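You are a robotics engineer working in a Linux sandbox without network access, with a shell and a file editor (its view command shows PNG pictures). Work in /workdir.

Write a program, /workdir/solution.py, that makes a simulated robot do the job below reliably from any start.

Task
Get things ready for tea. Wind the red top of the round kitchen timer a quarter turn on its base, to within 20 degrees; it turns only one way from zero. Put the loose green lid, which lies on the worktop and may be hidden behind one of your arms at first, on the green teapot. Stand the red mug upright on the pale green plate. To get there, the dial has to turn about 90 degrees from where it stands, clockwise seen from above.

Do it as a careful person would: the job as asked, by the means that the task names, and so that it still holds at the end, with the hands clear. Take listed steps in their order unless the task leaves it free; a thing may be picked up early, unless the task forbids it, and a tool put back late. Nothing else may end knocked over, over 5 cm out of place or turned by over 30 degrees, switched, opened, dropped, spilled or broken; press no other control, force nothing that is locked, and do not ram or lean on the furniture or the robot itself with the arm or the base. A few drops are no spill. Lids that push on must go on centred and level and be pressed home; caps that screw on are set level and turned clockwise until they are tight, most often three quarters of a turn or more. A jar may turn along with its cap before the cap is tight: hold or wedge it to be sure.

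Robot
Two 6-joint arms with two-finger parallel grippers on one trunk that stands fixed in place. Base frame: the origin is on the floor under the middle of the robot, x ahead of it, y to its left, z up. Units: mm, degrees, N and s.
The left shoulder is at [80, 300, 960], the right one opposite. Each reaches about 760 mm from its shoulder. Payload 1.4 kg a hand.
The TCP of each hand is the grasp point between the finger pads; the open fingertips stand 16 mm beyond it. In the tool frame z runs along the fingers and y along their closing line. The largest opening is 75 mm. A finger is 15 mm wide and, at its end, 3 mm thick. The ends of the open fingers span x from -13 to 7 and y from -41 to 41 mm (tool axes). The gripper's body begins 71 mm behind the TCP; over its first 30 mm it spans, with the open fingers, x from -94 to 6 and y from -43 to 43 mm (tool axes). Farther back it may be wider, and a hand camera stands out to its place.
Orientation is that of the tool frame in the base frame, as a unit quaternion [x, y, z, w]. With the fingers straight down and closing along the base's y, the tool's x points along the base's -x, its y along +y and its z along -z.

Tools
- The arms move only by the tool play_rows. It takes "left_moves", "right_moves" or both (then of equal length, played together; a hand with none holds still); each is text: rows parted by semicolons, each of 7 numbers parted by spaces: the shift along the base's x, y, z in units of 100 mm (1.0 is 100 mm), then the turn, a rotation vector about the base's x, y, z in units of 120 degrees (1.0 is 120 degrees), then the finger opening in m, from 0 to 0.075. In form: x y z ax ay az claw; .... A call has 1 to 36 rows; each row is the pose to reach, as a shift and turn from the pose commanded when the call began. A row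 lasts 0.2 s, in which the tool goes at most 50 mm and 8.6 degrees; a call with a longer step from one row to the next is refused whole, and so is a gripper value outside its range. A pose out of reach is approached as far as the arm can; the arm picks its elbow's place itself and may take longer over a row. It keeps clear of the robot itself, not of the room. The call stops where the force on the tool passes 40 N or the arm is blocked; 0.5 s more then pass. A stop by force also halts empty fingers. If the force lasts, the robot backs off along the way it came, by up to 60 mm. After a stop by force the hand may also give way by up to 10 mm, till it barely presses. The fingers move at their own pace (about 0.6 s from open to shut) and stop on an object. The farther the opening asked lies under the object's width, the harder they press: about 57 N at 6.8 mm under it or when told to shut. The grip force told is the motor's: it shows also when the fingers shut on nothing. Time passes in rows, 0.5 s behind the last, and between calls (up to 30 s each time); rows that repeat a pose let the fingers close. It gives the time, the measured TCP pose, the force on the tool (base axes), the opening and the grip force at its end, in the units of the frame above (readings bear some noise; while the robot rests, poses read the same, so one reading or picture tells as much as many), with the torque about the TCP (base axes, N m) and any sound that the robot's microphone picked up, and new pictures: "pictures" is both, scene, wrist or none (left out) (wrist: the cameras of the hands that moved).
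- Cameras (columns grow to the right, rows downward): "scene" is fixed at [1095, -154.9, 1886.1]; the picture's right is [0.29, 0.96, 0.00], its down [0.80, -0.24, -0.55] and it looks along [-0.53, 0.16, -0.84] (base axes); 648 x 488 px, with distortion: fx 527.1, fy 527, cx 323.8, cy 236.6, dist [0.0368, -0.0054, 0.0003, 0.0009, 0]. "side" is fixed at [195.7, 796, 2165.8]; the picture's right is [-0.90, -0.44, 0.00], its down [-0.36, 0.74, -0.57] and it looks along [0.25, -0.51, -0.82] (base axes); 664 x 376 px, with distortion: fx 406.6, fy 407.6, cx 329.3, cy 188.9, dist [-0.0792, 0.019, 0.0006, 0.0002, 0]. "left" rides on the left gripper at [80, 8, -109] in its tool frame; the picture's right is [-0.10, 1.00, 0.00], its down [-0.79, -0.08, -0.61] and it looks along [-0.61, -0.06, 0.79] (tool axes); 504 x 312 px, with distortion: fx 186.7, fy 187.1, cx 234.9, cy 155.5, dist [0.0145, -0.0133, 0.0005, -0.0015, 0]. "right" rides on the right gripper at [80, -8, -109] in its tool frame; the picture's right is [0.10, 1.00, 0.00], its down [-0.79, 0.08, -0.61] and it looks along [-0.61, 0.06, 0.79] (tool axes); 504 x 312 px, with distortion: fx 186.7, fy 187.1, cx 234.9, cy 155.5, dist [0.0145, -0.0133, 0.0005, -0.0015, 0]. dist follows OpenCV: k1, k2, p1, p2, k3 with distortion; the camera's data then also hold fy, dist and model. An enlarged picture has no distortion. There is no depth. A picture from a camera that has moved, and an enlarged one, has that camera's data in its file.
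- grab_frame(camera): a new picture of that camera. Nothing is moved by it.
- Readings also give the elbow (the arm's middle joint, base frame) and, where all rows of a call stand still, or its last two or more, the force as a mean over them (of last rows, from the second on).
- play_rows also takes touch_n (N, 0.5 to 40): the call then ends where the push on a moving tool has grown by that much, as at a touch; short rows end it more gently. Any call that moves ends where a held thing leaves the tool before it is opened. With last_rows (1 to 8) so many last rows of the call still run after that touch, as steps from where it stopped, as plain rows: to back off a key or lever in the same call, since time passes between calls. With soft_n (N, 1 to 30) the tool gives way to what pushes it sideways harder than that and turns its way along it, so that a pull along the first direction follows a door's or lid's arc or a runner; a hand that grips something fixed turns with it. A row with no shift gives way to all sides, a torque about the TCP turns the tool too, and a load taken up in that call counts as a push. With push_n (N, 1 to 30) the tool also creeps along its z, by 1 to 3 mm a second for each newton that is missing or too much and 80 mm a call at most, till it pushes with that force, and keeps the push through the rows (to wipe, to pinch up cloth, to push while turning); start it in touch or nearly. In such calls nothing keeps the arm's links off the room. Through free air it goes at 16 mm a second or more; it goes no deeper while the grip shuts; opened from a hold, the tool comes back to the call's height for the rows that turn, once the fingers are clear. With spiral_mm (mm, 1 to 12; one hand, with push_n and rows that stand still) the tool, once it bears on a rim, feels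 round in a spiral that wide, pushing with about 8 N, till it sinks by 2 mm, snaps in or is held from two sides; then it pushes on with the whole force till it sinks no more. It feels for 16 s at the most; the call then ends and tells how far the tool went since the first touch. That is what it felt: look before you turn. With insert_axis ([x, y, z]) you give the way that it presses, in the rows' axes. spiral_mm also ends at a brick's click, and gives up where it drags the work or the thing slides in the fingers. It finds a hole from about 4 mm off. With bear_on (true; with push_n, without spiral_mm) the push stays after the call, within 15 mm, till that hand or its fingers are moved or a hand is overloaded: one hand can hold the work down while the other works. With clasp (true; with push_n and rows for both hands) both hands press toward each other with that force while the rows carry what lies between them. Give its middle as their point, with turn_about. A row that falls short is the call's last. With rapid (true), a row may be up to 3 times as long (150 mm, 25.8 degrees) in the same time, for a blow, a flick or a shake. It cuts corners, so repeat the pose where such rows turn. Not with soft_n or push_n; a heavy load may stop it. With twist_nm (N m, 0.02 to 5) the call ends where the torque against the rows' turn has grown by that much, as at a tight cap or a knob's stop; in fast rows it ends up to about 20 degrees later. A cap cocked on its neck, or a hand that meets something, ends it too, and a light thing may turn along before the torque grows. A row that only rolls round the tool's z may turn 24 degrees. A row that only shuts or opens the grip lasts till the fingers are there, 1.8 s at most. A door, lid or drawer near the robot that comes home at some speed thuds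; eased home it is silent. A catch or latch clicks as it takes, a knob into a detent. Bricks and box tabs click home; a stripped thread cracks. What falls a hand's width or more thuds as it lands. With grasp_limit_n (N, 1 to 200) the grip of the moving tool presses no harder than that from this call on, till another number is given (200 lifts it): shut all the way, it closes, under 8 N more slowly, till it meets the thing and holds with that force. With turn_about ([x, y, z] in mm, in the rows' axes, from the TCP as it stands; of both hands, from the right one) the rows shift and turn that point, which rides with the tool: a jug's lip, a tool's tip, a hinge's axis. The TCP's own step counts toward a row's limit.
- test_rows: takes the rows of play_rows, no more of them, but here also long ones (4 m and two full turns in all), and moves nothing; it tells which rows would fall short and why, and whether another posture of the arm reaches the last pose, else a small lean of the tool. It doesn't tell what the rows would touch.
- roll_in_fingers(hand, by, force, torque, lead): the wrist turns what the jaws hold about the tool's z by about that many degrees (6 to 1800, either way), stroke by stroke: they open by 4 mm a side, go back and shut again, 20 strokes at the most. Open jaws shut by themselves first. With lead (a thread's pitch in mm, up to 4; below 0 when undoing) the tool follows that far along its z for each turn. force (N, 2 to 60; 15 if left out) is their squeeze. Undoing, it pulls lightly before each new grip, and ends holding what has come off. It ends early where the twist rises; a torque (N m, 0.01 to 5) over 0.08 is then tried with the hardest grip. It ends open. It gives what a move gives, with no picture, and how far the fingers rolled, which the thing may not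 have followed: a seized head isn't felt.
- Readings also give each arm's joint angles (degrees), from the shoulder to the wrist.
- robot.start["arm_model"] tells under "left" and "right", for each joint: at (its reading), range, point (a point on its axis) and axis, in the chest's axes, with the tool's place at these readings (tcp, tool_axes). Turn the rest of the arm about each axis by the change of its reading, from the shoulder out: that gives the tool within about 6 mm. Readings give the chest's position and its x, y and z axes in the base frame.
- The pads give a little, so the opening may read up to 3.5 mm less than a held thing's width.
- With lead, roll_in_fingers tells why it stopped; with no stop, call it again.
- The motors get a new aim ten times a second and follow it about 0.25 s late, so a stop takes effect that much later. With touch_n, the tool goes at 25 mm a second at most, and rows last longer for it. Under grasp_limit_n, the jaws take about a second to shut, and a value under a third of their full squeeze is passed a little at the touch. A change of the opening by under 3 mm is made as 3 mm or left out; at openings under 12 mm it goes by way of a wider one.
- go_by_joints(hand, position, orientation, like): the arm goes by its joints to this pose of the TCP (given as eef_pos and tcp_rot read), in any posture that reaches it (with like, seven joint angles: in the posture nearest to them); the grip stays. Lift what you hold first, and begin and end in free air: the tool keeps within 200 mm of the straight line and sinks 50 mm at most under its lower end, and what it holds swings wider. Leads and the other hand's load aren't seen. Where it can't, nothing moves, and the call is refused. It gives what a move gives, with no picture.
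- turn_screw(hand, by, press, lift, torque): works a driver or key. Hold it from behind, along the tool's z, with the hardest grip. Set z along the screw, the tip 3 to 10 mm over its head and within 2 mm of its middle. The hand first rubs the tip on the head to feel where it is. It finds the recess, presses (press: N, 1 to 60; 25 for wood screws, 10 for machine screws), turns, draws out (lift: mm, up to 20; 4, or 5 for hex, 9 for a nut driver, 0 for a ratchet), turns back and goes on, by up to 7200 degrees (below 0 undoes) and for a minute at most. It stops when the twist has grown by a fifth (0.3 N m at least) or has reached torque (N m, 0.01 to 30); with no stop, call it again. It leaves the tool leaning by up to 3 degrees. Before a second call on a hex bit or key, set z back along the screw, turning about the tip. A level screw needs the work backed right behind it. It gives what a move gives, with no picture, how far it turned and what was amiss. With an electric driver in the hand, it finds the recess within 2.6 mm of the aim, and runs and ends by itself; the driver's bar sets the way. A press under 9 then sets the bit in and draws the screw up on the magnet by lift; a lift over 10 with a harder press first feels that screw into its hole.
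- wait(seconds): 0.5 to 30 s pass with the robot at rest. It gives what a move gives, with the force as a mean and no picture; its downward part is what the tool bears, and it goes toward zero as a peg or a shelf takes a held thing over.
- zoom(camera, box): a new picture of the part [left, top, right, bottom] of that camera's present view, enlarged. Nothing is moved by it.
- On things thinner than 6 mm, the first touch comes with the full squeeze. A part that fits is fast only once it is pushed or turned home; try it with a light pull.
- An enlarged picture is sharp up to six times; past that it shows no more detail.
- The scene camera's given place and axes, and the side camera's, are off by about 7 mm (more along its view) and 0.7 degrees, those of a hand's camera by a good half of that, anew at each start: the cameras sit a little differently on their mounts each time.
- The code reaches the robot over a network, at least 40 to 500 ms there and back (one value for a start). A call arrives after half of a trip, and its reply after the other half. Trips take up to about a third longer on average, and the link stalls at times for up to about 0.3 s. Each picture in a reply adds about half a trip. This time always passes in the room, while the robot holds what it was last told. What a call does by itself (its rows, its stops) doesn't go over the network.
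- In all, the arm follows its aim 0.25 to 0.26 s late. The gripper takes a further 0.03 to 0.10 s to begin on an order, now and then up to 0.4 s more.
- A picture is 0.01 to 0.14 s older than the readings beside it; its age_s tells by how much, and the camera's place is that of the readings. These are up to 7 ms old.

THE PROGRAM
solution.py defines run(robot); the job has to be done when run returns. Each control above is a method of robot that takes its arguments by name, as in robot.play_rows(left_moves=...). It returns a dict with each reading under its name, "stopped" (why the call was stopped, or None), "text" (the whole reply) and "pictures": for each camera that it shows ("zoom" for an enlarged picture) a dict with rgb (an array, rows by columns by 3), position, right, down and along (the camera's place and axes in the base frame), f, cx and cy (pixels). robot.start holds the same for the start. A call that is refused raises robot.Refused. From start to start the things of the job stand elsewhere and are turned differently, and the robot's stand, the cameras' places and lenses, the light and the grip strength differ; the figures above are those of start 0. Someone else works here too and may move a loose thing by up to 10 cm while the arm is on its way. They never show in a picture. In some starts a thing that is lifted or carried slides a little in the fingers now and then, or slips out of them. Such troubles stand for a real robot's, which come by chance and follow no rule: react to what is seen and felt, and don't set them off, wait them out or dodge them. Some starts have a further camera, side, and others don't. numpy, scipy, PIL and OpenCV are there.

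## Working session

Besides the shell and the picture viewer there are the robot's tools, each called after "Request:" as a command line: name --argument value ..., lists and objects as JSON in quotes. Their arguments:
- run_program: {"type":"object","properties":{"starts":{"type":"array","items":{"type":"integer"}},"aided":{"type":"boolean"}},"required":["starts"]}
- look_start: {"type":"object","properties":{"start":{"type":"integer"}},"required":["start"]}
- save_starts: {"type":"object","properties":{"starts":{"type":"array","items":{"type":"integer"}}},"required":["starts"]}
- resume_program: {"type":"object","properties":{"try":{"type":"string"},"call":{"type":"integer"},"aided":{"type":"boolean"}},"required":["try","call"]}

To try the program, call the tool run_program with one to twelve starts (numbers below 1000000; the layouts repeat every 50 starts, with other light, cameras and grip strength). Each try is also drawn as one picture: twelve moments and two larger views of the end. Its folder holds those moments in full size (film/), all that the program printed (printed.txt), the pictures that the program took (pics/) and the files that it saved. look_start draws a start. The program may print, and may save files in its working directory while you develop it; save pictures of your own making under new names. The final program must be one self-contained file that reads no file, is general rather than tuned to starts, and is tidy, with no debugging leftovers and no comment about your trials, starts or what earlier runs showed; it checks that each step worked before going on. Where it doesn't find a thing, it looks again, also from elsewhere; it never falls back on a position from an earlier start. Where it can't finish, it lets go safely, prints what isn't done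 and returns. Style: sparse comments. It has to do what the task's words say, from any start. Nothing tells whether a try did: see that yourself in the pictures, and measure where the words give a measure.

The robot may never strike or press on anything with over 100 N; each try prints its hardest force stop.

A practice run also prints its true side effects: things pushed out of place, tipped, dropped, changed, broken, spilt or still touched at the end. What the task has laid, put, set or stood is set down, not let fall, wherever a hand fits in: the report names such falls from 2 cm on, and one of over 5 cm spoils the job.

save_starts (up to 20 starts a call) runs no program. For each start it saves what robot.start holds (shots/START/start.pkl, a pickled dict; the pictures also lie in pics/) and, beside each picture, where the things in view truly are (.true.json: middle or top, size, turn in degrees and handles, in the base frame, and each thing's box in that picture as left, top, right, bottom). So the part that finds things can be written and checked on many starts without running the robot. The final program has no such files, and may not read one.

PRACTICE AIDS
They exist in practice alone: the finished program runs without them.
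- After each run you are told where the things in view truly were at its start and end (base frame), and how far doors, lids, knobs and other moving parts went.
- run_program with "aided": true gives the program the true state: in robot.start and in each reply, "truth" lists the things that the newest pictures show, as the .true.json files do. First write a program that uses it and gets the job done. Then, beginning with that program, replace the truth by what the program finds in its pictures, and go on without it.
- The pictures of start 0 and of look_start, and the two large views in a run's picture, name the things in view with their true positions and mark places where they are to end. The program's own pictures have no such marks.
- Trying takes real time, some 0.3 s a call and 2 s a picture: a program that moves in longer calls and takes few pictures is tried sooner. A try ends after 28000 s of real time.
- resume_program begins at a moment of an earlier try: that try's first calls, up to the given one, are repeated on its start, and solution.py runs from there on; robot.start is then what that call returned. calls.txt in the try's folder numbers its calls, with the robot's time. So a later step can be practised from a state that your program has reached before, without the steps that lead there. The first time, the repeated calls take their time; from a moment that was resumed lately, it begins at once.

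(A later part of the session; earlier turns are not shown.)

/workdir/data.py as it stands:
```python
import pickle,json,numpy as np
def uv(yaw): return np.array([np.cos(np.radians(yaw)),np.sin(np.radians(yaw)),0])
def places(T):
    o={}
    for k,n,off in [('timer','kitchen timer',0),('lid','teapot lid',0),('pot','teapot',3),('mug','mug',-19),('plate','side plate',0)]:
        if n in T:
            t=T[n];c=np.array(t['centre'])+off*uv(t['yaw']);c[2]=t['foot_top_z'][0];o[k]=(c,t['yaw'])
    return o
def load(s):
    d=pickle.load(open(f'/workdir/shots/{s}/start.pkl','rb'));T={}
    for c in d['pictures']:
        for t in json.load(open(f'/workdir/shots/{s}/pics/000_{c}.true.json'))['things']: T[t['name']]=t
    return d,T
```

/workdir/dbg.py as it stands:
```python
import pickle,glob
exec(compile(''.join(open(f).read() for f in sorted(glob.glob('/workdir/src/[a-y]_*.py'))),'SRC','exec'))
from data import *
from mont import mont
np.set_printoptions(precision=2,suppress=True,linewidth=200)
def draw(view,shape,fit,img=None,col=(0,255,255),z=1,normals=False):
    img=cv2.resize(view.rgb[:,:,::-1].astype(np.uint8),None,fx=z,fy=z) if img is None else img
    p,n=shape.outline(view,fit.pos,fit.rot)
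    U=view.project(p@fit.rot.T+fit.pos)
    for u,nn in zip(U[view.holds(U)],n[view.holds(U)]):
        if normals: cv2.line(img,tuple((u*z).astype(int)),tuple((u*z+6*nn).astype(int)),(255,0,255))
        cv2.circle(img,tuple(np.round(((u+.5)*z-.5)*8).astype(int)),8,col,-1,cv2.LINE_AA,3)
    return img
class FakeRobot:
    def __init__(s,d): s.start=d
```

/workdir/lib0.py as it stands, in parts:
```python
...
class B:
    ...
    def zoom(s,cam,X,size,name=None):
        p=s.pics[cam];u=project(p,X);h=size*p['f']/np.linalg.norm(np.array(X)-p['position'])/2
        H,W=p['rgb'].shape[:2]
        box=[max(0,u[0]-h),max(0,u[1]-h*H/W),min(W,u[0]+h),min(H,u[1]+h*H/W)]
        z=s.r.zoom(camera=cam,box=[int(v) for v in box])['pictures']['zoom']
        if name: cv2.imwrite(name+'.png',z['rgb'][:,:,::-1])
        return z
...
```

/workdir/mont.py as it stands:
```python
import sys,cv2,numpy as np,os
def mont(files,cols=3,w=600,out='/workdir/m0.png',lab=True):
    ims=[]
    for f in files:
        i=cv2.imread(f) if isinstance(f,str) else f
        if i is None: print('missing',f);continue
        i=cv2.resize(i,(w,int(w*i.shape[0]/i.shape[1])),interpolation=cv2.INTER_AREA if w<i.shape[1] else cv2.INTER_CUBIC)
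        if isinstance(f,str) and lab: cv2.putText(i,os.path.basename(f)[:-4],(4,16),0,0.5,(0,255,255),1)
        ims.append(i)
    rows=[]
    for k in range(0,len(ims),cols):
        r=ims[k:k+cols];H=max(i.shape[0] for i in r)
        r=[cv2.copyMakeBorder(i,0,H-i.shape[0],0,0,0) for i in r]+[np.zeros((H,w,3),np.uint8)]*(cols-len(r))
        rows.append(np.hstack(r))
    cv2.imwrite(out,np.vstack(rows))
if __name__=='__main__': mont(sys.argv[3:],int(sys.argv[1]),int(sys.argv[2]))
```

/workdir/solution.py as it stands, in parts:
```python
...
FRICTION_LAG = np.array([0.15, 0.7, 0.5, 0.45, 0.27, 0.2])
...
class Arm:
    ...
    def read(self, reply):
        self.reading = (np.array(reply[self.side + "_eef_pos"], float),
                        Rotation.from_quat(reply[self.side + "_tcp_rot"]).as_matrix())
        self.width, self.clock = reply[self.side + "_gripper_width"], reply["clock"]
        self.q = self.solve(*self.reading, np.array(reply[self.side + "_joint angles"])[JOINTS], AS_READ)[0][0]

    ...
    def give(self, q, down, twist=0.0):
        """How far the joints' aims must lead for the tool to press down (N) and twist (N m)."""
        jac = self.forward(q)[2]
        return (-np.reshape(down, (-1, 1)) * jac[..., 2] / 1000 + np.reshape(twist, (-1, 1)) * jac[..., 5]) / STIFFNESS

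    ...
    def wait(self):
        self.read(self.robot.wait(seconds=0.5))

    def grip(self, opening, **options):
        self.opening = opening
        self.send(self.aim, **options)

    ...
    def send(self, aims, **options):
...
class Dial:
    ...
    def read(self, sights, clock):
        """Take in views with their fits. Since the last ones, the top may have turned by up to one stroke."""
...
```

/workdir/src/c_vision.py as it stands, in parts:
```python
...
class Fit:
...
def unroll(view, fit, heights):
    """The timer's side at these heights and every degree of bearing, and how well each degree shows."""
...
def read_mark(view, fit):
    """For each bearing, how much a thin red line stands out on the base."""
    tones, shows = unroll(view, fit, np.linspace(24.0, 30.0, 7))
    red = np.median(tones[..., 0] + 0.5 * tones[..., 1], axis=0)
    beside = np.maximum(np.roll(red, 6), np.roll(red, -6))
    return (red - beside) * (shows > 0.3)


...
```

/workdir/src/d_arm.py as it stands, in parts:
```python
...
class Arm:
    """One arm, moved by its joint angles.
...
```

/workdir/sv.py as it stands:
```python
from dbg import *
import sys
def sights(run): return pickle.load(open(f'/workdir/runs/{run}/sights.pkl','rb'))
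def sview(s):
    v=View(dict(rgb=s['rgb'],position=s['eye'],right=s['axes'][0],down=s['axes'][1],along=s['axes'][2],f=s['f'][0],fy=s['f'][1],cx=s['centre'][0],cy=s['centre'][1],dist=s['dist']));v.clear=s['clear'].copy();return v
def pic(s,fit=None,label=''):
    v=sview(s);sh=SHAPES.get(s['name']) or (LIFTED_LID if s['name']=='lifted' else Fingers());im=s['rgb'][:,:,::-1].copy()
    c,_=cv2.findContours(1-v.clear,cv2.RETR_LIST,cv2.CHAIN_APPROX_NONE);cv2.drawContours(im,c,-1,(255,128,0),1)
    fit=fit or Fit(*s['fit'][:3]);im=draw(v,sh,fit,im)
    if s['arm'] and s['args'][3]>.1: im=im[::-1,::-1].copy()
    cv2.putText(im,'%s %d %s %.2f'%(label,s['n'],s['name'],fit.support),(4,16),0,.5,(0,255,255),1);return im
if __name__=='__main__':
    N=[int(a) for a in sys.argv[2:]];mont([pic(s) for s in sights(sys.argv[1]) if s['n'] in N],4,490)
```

```bash
cd /workdir && for s in 4 8 17 27; do echo == $s; grep -E 'DIAL|SITS|RECOVER|plan_|TRUTH|!!' runs/022_start$s/trace.txt | cut -c1-170; done
```

```text
== 4
 12   7.6 plan_stroke ['left', 58.0, 15.6, 20.6]
 25  41.6 DIAL 0.0 zero 41 marks [0.  0.  0.  0.7] | true 0.0 base 131.0
 31  52.7 DIAL 17.0 zero 22 marks [0.  0.8] | true 18.7 base 130.0
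 31  52.7 plan_stroke ['left', 58.0, 15.6, 21.5]
 42  76.7 DIAL 17.0 zero 23 marks [-0.   0.   0.   0.7] | true 16.3 base 130.0
 48  88.7 DIAL 33.0 zero 4 marks [0.  0.8] | true 34.1 base 128.0
 48  88.7 plan_stroke ['left', 58.0, 15.6, 23.3]
 56 104.1 DIAL 31.0 zero 6 marks [0.  0.  0.7] | true 32.5 base 128.0
 62 115.8 DIAL 52.0 zero 345 marks [0.  0.8] | true 53.6 base 127.0
 62 115.8 plan_stroke ['left', 55.0, 10.6, 17.0]
 72 136.5 DIAL 51.0 zero 346 marks [0.  0.  0.  0.7] | true 51.5 base 127.0
 78 147.4 DIAL 64.0 zero 331 marks [0.  0.8] | true 66.2 base 126.0
 78 147.4 plan_stroke ['left', 55.0, 10.6, 19.5]
 88 166.9 DIAL 64.0 zero 332 marks [0.  0.  0.  0.8] | true 64.3 base 126.0
 94 177.8 DIAL 79.0 zero 315 marks [0.  0.8] | true 80.8 base 124.0
 94 177.8 plan_stroke ['left', 58.0, 15.6, 24.0]
104 196.6 DIAL 77.0 zero 316 marks [0.  0.  0.  0.7] | true 78.9 base 124.0
      TRUTH moved kitchen timer [665.0, 89.0, 917.0] [663.0, 90.0, 917.0] 124.0 1
110 209.0 DIAL 99.0 zero 294 marks [0.  0.8] | true 100.5 base 123.0
110 209.0 plan_take ['right', 44.0, -10.3, 0.0]
126 236.2 plan_put [15.5]
138 256.5 SITS lid True | true [0.9 0.3 0.5] 0
138 256.5 plan_take ['left', 30.0, -13.1, -1.0]
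      TRUTH moved mug [517.0, 203.0, 947.0] [534.0, 148.0, 947.0] 12.0 0
      TRUTH moved mug [534.0, 148.0, 947.0] [542.0, 117.0, 947.0] 11.0 0
143 269.4 RECOVER Outdated things keep moving
143 269.4 plan_take ['left', 30.0, -21.9, -1.0]
      TRUTH moved mug [542.0, 117.0, 947.0] [541.0, 118.0, 948.0] 14.0 0
153 285.9 plan_put [7.0]
168 324.4 SITS mug True | true [-1.9 -3.  -2.5] 0
== 8
 12   7.2 plan_stroke ['left', 55.0, -4.0, 34.3]
 28  35.2 DIAL 0.0 zero 237 marks [ 0.  0. -0.] | true 0.0 base -31.0
 34  47.1 DIAL 32.0 zero 205 marks [0. 0.] | true 31.4 base -33.0
 34  47.1 plan_stroke ['left', 55.0, 1.0, 35.5]
 46  63.6 DIAL 30.0 zero 207 marks [-0.  0. -0.] | true 29.7 base -33.0
 52  75.2 DIAL 64.0 zero 173 marks [0. 0.] | true 62.9 base -34.0
 52  75.2 plan_stroke ['left', 52.0, -4.0, 39.0]
 64  92.8 DIAL 62.0 zero 175 marks [0. 0. 0.] | true 61.1 base -34.0
 70 106.3 DIAL 100.0 zero 137 marks [0. 0.] | true 96.8 base -36.0
 70 106.3 plan_take ['right', 52.0, -6.2, 0.0]
 89 152.3 plan_put [18.8]
105 180.0 SITS lid True | true [-1.  -0.9  0.5] 0
105 180.0 plan_take ['left', 42.0, -9.4, 1.0]
      TRUTH moved mug [580.0, 211.0, 947.0] [594.0, 152.0, 947.0] -170.0 0
      TRUTH moved mug [594.0, 152.0, 947.0] [599.0, 131.0, 947.0] -170.0 0
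      TRUTH moved mug [599.0, 131.0, 947.0] [602.0, 120.0, 947.0] -169.0 0
116 204.1 RECOVER Outdated the mug keeps moving
116 204.1 plan_take ['left', 42.0, -2.5, 1.0]
128 224.3 RECOVER Outdated the mug keeps moving
      TRUTH moved mug [602.0, 120.0, 947.0] [601.0, 122.0, 948.0] -170.0 2
142 254.7 plan_put [19.7]
157 284.2 SITS mug True | true [-0.1  2.3 -2.5] 0
== 17
 12   7.1 plan_stroke ['left', 46.0, 40.6, 51.5]
 15  15.5 RECOVER Outdated the timer is hard to reach
 15  15.5 plan_stroke ['left', 46.0, 35.6, 51.5]
 27  34.9 DIAL 0.0 zero 5 marks [0.  0.  0.  0.8] | true 0.0 base 96.0
 33  47.4 DIAL 49.0 zero 316 marks [0.  0.7] | true 49.4 base 96.0
 33  47.4 plan_stroke ['left', 46.0, 35.6, 54.0]
 42  63.0 DIAL 48.0 zero 317 marks [0.  0.  0.8] | true 47.8 base 96.0
 48  75.5 DIAL 99.0 zero 265 marks [0.  0.8] | true 99.0 base 94.0
 48  75.5 plan_take ['right', 54.0, -4.8, 0.0]
 62  98.5 plan_put [27.8]
 77 127.4 SITS lid True | true [-1.   1.7  0.5] 0
 77 127.4 plan_take ['left', 51.0, -24.7, -1.0]
      TRUTH moved mug [686.0, 213.0, 947.0] [683.0, 213.0, 948.0] 62.0 0
 91 167.7 plan_put [12.2]
105 191.0 SITS mug True | true [-3.  -3.  -2.5] 0
== 27
 18  13.7 plan_stroke ['left', 46.0, 38.5, 51.5]
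 36  41.2 DIAL 0.0 zero 250 marks [0.7 0.8 0.9] | true 0.0 base -20.0
      TRUTH moved kitchen timer [560.0, 136.0, 917.0] [569.0, 136.0, 917.0] -62.0 0
 44  55.4 DIAL 9.0 zero 200 marks [0.8] | true 8.1 base -62.0
 44  55.4 plan_stroke ['left', 46.0, 38.5, 47.0]
 47  61.6 RECOVER Outdated things keep moving
 47  61.6 plan_stroke ['left', 46.0, 29.1, 47.3]
 57  73.0 DIAL 7.0 zero 202 marks [0. 0.] | true 6.3 base -62.0
 65  86.4 DIAL 51.0 zero 157 marks [0.7] | true 51.2 base -63.0
 65  86.4 plan_stroke ['left', 46.0, 29.1, 52.0]
 75  99.2 DIAL 51.0 zero 157 marks [0. 0.] | true 50.0 base -63.0
      TRUTH moved kitchen timer [569.0, 138.0, 917.0] [576.0, 137.0, 917.0] -93.0 0
 83 112.9 DIAL 98.0 zero 110 marks [0.] | true 68.8 base -93.0
 83 112.9 plan_take ['right', 54.0, -8.6, 0.0]
 99 143.7 plan_put [13.5]
112 162.1 SITS lid True | true [1.9 1.9 0.5] 0
112 162.1 plan_take ['left', 57.0, -55.2, -1.0]
      TRUTH moved mug [666.0, 135.0, 947.0] [664.0, 136.0, 948.0] 100.0 1
131 196.0 plan_put [16.1]
151 233.9 SITS mug True | true [-2.7 -4.2 -2.5] 0
```

```bash
cd /workdir && sed -n 35,40p runs/022_start27/calls.txt | cut -c1-400; python - <<'EOF'
from dbg import *
d,T=load(27);a=Arm(FakeRobot(d),'left');print(a.limits.T)
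EOF
python sv.py 022_start27 35 41 56 62 74 80 83 44
```

```text
35 41.4 s zoom
36 41.6 s zoom
37 43.7 s play_rows
38 51.4 s play_rows
39 52.4 s play_rows
40 53.9 s play_rows
[[-148.  -88.    2.  -88.    2. -118.]
 [ 173.  118.  175.   88.  178.  118.]]
```

View /workdir/m0.png

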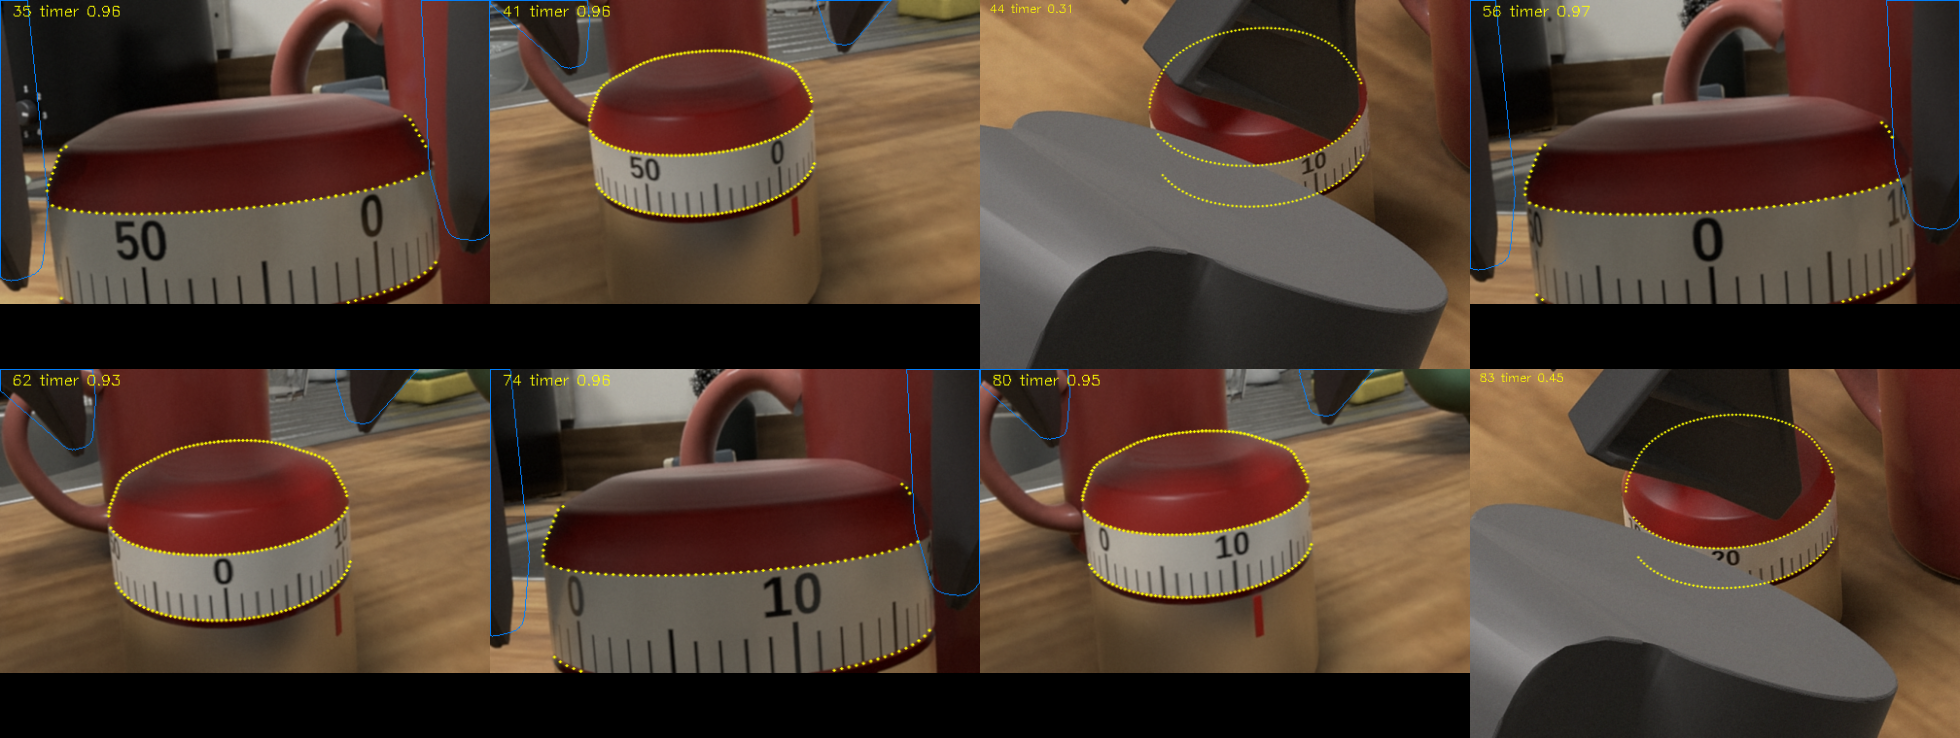

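```bash
cd /workdir && python - <<'EOF'
from sv import *
S=sights('022_start27')
for s in S:
    if s['n'] in (80,82,62,64,52,54,70,72):
        v=sview(s);f=Fit(*s['fit'][:3]);m=read_mark(v,f);t,sh=unroll(v,f,np.linspace(24,30,7));print(s['n'],m.max(),m.argmax(),np.where(sh>.3)[0][[0,-1]] if (sh>.3).any() else None,v.size)
M=pickle.load(open('runs/022_start27/moves.pkl','rb'))
d,T=load(27);a=Arm(FakeRobot(d),'left')
for m in M:
    if len(m[2])>30: print(m[1],m[2][[0,-1]],m[3],m[4])
mont([pic(s) for s in S if s['n'] in (82,64)],2,490)
EOF
```

```text
52 0.006550014 162 [150 263] [504 313]
54 0.0063272417 239 [150 263] [504 313]
62 0.6371156 209 [104 216] [504 313]
64 0.6529207 208 [104 216] [504 313]
70 0.009349257 159 [146 261] [504 313]
72 0.008242145 163 [151 264] [504 313]
80 1.0239729 179 [100 212] [504 313]
82 0.0022143573 192 [100 212] [504 313]
[ 27.86  36.57  66.36  47.92 128.96  58.77] [[ 27.86  36.57  66.36  47.92 128.96  58.77]
 [ 20.03  21.56  95.3   10.97  92.85   5.92]] [20.03 21.56 95.3  10.97 92.85  5.92] [19.74 20.81 95.01 10.24 94.26  6.1 ]
[ 25.95  31.02  76.2   34.04 123.36  45.33] [[ 25.95  31.02  76.2   34.04 123.36  45.33]
 [ 17.96  21.81  94.67   9.78  87.12   0.36]] [17.96 21.81 94.67  9.78 87.12  0.36] [17.79 20.73 94.58 11.06 87.42  0.38]
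[ 25.84  30.28  77.81  32.59 123.03  44.79] [[ 25.84  30.28  77.81  32.59 123.03  44.79]
 [ 16.83  21.59  95.51   8.98  82.54  -3.97]] [16.83 21.59 95.51  8.98 82.54 -3.97] [16.56 21.11 95.18  8.67 83.23 -3.37]
```

View /workdir/m0.png

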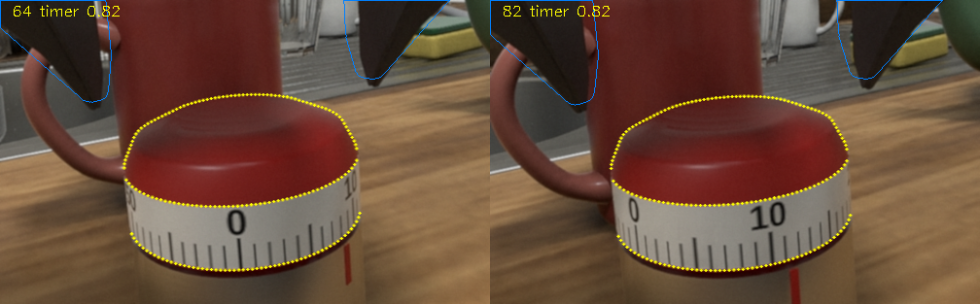

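```bash
cd /workdir && cat > mk_replay.py <<'EOF'
import sys,pickle,glob,numpy as np
from dbg import *
run,k=sys.argv[1],int(sys.argv[2]); force=float(sys.argv[3]) if len(sys.argv)>3 else 10
M=pickle.load(open(f'runs/{run}/moves.pkl','rb')); idx=[i for i,m in enumerate(M) if len(m[2])>18 and np.allclose(m[2][0],m[2][3],atol=.01)][k]
d,T=load(int(run.split('start')[1])%50)
start={k:v for k,v in d.items() if k in('arm_model','chest position','chest axes')}
src=''.join(open(f).read() for f in sorted(glob.glob('src/[a-f]_*.py')))
open('solution.py','w').write(src+f'''
np.set_printoptions(precision=1, suppress=True, linewidth=200)
def run(robot):
    class R: pass
    r=R(); r.play_rows=robot.play_rows; r.start=dict(robot.start); r.start.update({start!r})
    r.start.update(robot.wait(seconds=0.5)); r.start['pictures']={{'left':None,'right':None}}
    arm=Arm(r,{M[idx][0]!r}); arm.aim=np.array({M[idx-1][3].tolist()}); path=np.array({M[idx][2].tolist()})
    arm.grip(0.0,grasp_limit_n=20)
    press = np.r_[np.linspace(0, 1, 7)[1:], np.ones(len(path) - 10), np.linspace(1, 0, 5)[1:]]
    aims = path + FRICTION_LAG * np.clip(np.diff(np.vstack([arm.q, path]), axis=0) / 0.1, -1, 1) + arm.give(path,{force}*press,-0.05*press)
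    for i in range(0,len(aims),4):
        arm.send(aims[i:i+4]); rep=robot.grab_frame(camera=arm.side); robot.zoom(camera=arm.side,box=[150,110,325,215]); T={{t['name']:t for t in rep['truth']}}
        t=T.get('kitchen timer',{{}}); j=min(i+3,len(aims)-1); w=robot.wait(seconds=.5)
        print(i,arm.q-path[j],arm.width,np.array(w[arm.side+'_force']),t.get('centre'),t.get('yaw'),t.get('tilt'),T.get('dial',{{}}).get('now'))
''')
EOF
python mk_replay.py 022_start27 0
```

```text
(no output)
```

Request:
resume_program --try "022_start27" --call 36 --aided true

```text
start 27: the program ran to its end; ended at 71 s after 38 calls; force stops 0; side effects: timer/top is still touched; picture: runs/023_start27/film.png
truly, at the start (base frame, mm): dial middle [560.0, 136.0, 948.0], turned to 0.0 degrees (shut 0.0, open 355.0); teapot lid middle [714.0, -403.0, 920.0], turned -101.0 degrees; teapot middle [642.0, -161.0, 959.0], turned -107.0 degrees; mug middle [666.0, 135.0, 947.0], turned 98.0 degrees; side plate middle [647.0, 449.0, 910.0], turned -25.0 degrees; kitchen timer middle [560.0, 136.0, 917.0], turned -20.0 degrees
truly, at the end (base frame, mm): dial middle [562.0, 135.0, 948.0], turned to 49.6 degrees (shut 0.0, open 355.0); teapot lid middle [714.0, -403.0, 920.0], turned -101.0 degrees; teapot middle [642.0, -161.0, 959.0], turned -107.0 degrees; mug middle [666.0, 135.0, 947.0], turned 98.0 degrees; side plate middle [647.0, 449.0, 910.0], turned -25.0 degrees; kitchen timer middle [562.0, 135.0, 917.0], turned -21.0 degrees; coupe glass middle [934.0, 271.0, 837.0], turned -90.0 degrees; jam spoon middle [924.0, 317.0, 764.0], turned -169.0 degrees; spray rocker middle [947.0, 216.0, 1151.0], turned to 0.0 degrees (shut 12.0, open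 0.0)
truly, parts that move: dial turns from 0 (shut) to 355 (open) degrees: 0 at the start, 0 to 49.6 on the way, 49.6 at the end; spray rocker turns from 12 (shut) to 0 (open) degrees: 0 at the start, 0 to 0 on the way, 0 at the end; spray head slides from 0 (shut) to 150 (open) mm: -0 at the start, -0 to -0 on the way, -0 at the end
0 [ 0.  -0.1  0.6 -0.4 -0.3 -0.3] 61.3 [-3.6  3.4  4.6] [560.0, 136.0, 917.0] -20.0 0 0.0
4 [-0.  -0.1  0.4  0.  -0.   0. ] 61.3 [ 2.5 -3.   9.3] [560.0, 136.0, 917.0] -20.0 0 3.3
8 [ 0.1 -0.4  0.3  0.5  0.4  0.4] 61.3 [ 1.3 -2.1 11. ] [560.0, 136.0, 917.0] -20.0 0 12.5
12 [ 0.1 -0.7  0.3  0.8  0.9  0.6] 61.3 [ 2.1 -1.1 11.5] [560.0, 136.0, 917.0] -21.0 0 21.7
16 [-0.  -1.1  0.5  0.8  0.9  0.2] 61.3 [-0.1 -2.3 12.3] [560.0, 136.0, 917.0] -21.0 0 31.2
20 [-0.1 -1.2  0.3  1.3  0.9  0. ] 61.3 [ 0.  -0.6 12.3] [560.0, 136.0, 917.0] -21.0 0 40.6
24 [-0.1 -1.3  0.1  1.6  1.2  0.1] 61.3 [-4.3  1.2 10.9] [560.0, 136.0, 917.0] -21.0 0 48.9
28 [ 0.1 -1.4 -0.1  1.7  1.3  0.1] 61.3 [-5.9  1.6  6.7] [560.0, 136.0, 917.0] -22.0 0 49.4
32 [-0.1 -1.4 -0.4  1.4  1.1  0.1] 61.3 [-5.5  1.9  3.1] [562.0, 135.0, 917.0] -22.0 0 49.6
```

```bash
cd /workdir && sed -i 's/range(0,len(aims),4)/range(0,len(aims),N)/; s/aims\[i:i+4\]/aims[i:i+N]/; s/min(i+3,/min(i+N-1,/; s/^def run(robot):/N={sys.argv[4]}\ndef run(robot):/' mk_replay.py && python mk_replay.py 022_start27 0 10 17
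```

```text
(no output)
```

Request:
resume_program --try "022_start27" --call 36 --aided true

```text
start 27: the program ran to its end; ended at 56 s after 10 calls; force stops 0; side effects: timer/top is still touched; picture: runs/024_start27/film.png
truly, at the start (base frame, mm): dial middle [560.0, 136.0, 948.0], turned to 0.0 degrees (shut 0.0, open 355.0); teapot lid middle [714.0, -403.0, 920.0], turned -101.0 degrees; teapot middle [642.0, -161.0, 959.0], turned -107.0 degrees; mug middle [666.0, 135.0, 947.0], turned 98.0 degrees; side plate middle [647.0, 449.0, 910.0], turned -25.0 degrees; kitchen timer middle [560.0, 136.0, 917.0], turned -20.0 degrees
truly, at the end (base frame, mm): dial middle [562.0, 135.0, 948.0], turned to 49.0 degrees (shut 0.0, open 355.0); teapot lid middle [714.0, -403.0, 920.0], turned -101.0 degrees; teapot middle [642.0, -161.0, 959.0], turned -107.0 degrees; mug middle [666.0, 135.0, 947.0], turned 98.0 degrees; side plate middle [647.0, 449.0, 910.0], turned -25.0 degrees; kitchen timer middle [562.0, 135.0, 917.0], turned -22.0 degrees; coupe glass middle [934.0, 271.0, 837.0], turned -90.0 degrees; jam spoon middle [924.0, 317.0, 764.0], turned -169.0 degrees; spray rocker middle [947.0, 216.0, 1151.0], turned to 0.0 degrees (shut 12.0, open 0.0)
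truly, parts that move: dial turns from 0 (shut) to 355 (open) degrees: 0 at the start, 0 to 49 on the way, 49 at the end; spray rocker turns from 12 (shut) to 0 (open) degrees: 0 at the start, 0 to 0 on the way, 0 at the end
0 [-0.  -0.7  0.1  1.   0.5  0.3] 61.3 [ 1.4 -1.4 10.6] [560.0, 136.0, 917.0] -20.0 0 24.4
17 [-0.1 -1.4 -0.4  1.3  1.3  0.1] 61.3 [-3.9  1.2  2.9] [562.0, 135.0, 917.0] -22.0 0 49.0
```

```bash
cd /workdir && python mk_replay.py 022_start27 0 10 40
```

```text
(no output)
```

Request:
resume_program --try "022_start27" --call 36 --aided true

```text
start 27: the program ran to its end; ended at 54 s after 6 calls; force stops 0; side effects: timer is still touched; timer/top is still touched; picture: runs/025_start27/film.png
truly, at the start (base frame, mm): dial middle [560.0, 136.0, 948.0], turned to 0.0 degrees (shut 0.0, open 355.0); teapot lid middle [714.0, -403.0, 920.0], turned -101.0 degrees; teapot middle [642.0, -161.0, 959.0], turned -107.0 degrees; mug middle [666.0, 135.0, 947.0], turned 98.0 degrees; side plate middle [647.0, 449.0, 910.0], turned -25.0 degrees; kitchen timer middle [560.0, 136.0, 917.0], turned -20.0 degrees
truly, at the end (base frame, mm): dial middle [562.0, 134.0, 948.0], turned to 47.1 degrees (shut 0.0, open 355.0); teapot lid middle [714.0, -403.0, 920.0], turned -101.0 degrees; teapot middle [642.0, -161.0, 959.0], turned -107.0 degrees; mug middle [666.0, 135.0, 947.0], turned 98.0 degrees; side plate middle [647.0, 449.0, 910.0], turned -25.0 degrees; kitchen timer middle [562.0, 134.0, 917.0], turned -24.0 degrees; coupe glass middle [934.0, 271.0, 837.0], turned -90.0 degrees; jam spoon middle [924.0, 317.0, 764.0], turned -169.0 degrees; spray rocker middle [947.0, 216.0, 1151.0], turned to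 0.0 degrees (shut 12.0, open 0.0)
truly, parts that move: dial turns from 0 (shut) to 355 (open) degrees: 0 at the start, 0 to 47.1 on the way, 47.1 at the end; spray rocker turns from 12 (shut) to 0 (open) degrees: 0 at the start, 0 to 0 on the way, 0 at the end
0 [-0.1 -1.3 -0.5  1.3  0.8 -0.1] 61.3 [-2.8  1.1  2.2] [562.0, 134.0, 917.0] -24.0 0 47.0
```

```bash
cd /workdir && cat > solution.py <<'EOF'
def run(robot):
    r=robot.zoom(camera='left',box=[150,110,325,215])
    print([(t['name'],t['centre'],t.get('yaw'),t.get('now')) for t in r['truth'] if 'timer' in t['name'] or 'dial' in t['name']])
    robot.zoom(camera='scene',box=[330,130,450,230])
    print(robot.start['text'][:900])
EOF
```

```text
(no output)
```

Request:
resume_program --try "022_start27" --call 38 --aided true

```text
start 27: the program ran to its end; ended at 52 s after 2 calls; force stops 0; side effects: timer is still touched; timer/top is still touched; picture: runs/026_start27/film.png
truly, at the start (base frame, mm): dial middle [560.0, 136.0, 948.0], turned to 0.0 degrees (shut 0.0, open 355.0); teapot lid middle [714.0, -403.0, 920.0], turned -101.0 degrees; teapot middle [642.0, -161.0, 959.0], turned -107.0 degrees; mug middle [666.0, 135.0, 947.0], turned 98.0 degrees; side plate middle [647.0, 449.0, 910.0], turned -25.0 degrees; kitchen timer middle [560.0, 136.0, 917.0], turned -20.0 degrees
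truly, at the end (base frame, mm): dial middle [569.0, 136.0, 948.0], turned to 8.7 degrees (shut 0.0, open 355.0); teapot lid middle [714.0, -403.0, 920.0], turned -101.0 degrees; teapot middle [642.0, -161.0, 959.0], turned -107.0 degrees; mug middle [666.0, 135.0, 947.0], turned 98.0 degrees; side plate middle [647.0, 449.0, 910.0], turned -25.0 degrees; kitchen timer middle [569.0, 136.0, 917.0], turned -62.0 degrees; coupe glass middle [934.0, 271.0, 837.0], turned -90.0 degrees; jam spoon middle [924.0, 317.0, 764.0], turned -169.0 degrees; spray rocker middle [947.0, 216.0, 1151.0], turned to 0.0 degrees (shut 12.0, open 0.0); spray head middle [963.0, 204.0, 1139.0], slid to -0.0 (shut 0.0, open 150.0)
truly, parts that move: dial turns from 0 (shut) to 355 (open) degrees: 0 at the start, 0 to 8.7 on the way, 8.7 at the end; spray rocker turns from 12 (shut) to 0 (open) degrees: 0 at the start, 0 to 0 on the way, 0 at the end; spray head slides from 0 (shut) to 150 (open) mm: -0 at the start, -0 to -0 on the way, -0 at the end
[('dial', [569.0, 136.0, 948.0], None, 8.7), ('kitchen timer', [569.0, 136.0, 917.0], -62.0, None)]
clock: 51.4
left_eef_pos: [560.6, 128.5, 977.2]
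left_tcp_rot: [0.089, 0.886, -0.069, 0.449]
left_force: [2.6, -1.1, 3.5]
left_torque: [0.14, 0.17, 0.1]
left_gripper_width: 61.3
left_finger_force: 16.7
left_joint angles: [19.7, 20.9, 0.0, 94.8, 10.4, 94.2, 6.1]
left_elbow: [166.9, 261.1, 1207.1]
right_eef_pos: [300.5, -299.8, 1114.6]
right_tcp_rot: [0.0, 0.887, 0.0, 0.462]
right_force: [-0.4, 0.1, 0.2]
right_torque: [-0.02, -0.03, 0.03]
right_gripper_width: 75.0
right_finger_force: 0.0
right_joint angles: [0.1, -40.0, 0.0, 113.8, 51.2, 90.1, 0.1]
right_elbow: [-90.1, -299.9, 1161.9]
left joints allow a turn about the tool's z of: [120.0, -110.0]
chest position: [0.1, 0.0, 960.0]
chest axes: [[1.0, 0.0, 0.0001], [0.0, 1.0, 0.0], [-0.0001, 0.0, 1.0]]
```

```bash
cd /workdir && ls runs/026_start27/pics runs/023_start27/pics runs/025_start27/pics | head -50; python - <<'EOF'
from dbg import *
f=sorted(glob.glob('runs/026_start27/pics/*zoom*.png'))+sorted(glob.glob('runs/025_start27/pics/*zoom*.png'))+sorted(glob.glob('runs/023_start27/pics/*zoom*.png'))
print(f);mont([cv2.imread(x) for x in f],4,490)
EOF
```

```text
runs/023_start27/pics:
043_zoom.json
043_zoom.png
048_left.json
048_left.png
049_zoom.json
049_zoom.png
052_left.json
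052_left.png
053_zoom.json
053_zoom.png
057_left.json
057_left.png
058_zoom.json
058_zoom.png
061_left.json
061_left.png
062_zoom.json
062_zoom.png
066_left.json
066_left.png
067_zoom.json
067_zoom.png
070_left.json
070_left.png
071_zoom.json
071_zoom.png
075_left.json
075_left.png
076_zoom.json
076_zoom.png
079_left.json
079_left.png
080_zoom.json
080_zoom.png
084_left.json
084_left.png
085_zoom.json
085_zoom.png

runs/025_start27/pics:
044_zoom.json
044_zoom.png
049_left.json
049_left.png
050_zoom.json
050_zoom.png

runs/026_start27/pics:
048_zoom.json
['runs/026_start27/pics/048_zoom.png', 'runs/026_start27/pics/049_zoom.png', 'runs/025_start27/pics/044_zoom.png', 'runs/025_start27/pics/050_zoom.png', 'runs/023_start27/pics/043_zoom.png', 'runs/023_start27/pics/049_zoom.png', 'runs/023_start27/pics/053_zoom.png', 'runs/023_start27/pics/058_zoom.png', 'runs/023_start27/pics/062_zoom.png', 'runs/023_start27/pics/067_zoom.png', 'runs/023_start27/pics/071_zoom.png', 'runs/023_start27/pics/076_zoom.png', 'runs/023_start27/pics/080_zoom.png', 'runs/023_start27/pics/085_zoom.png']
```

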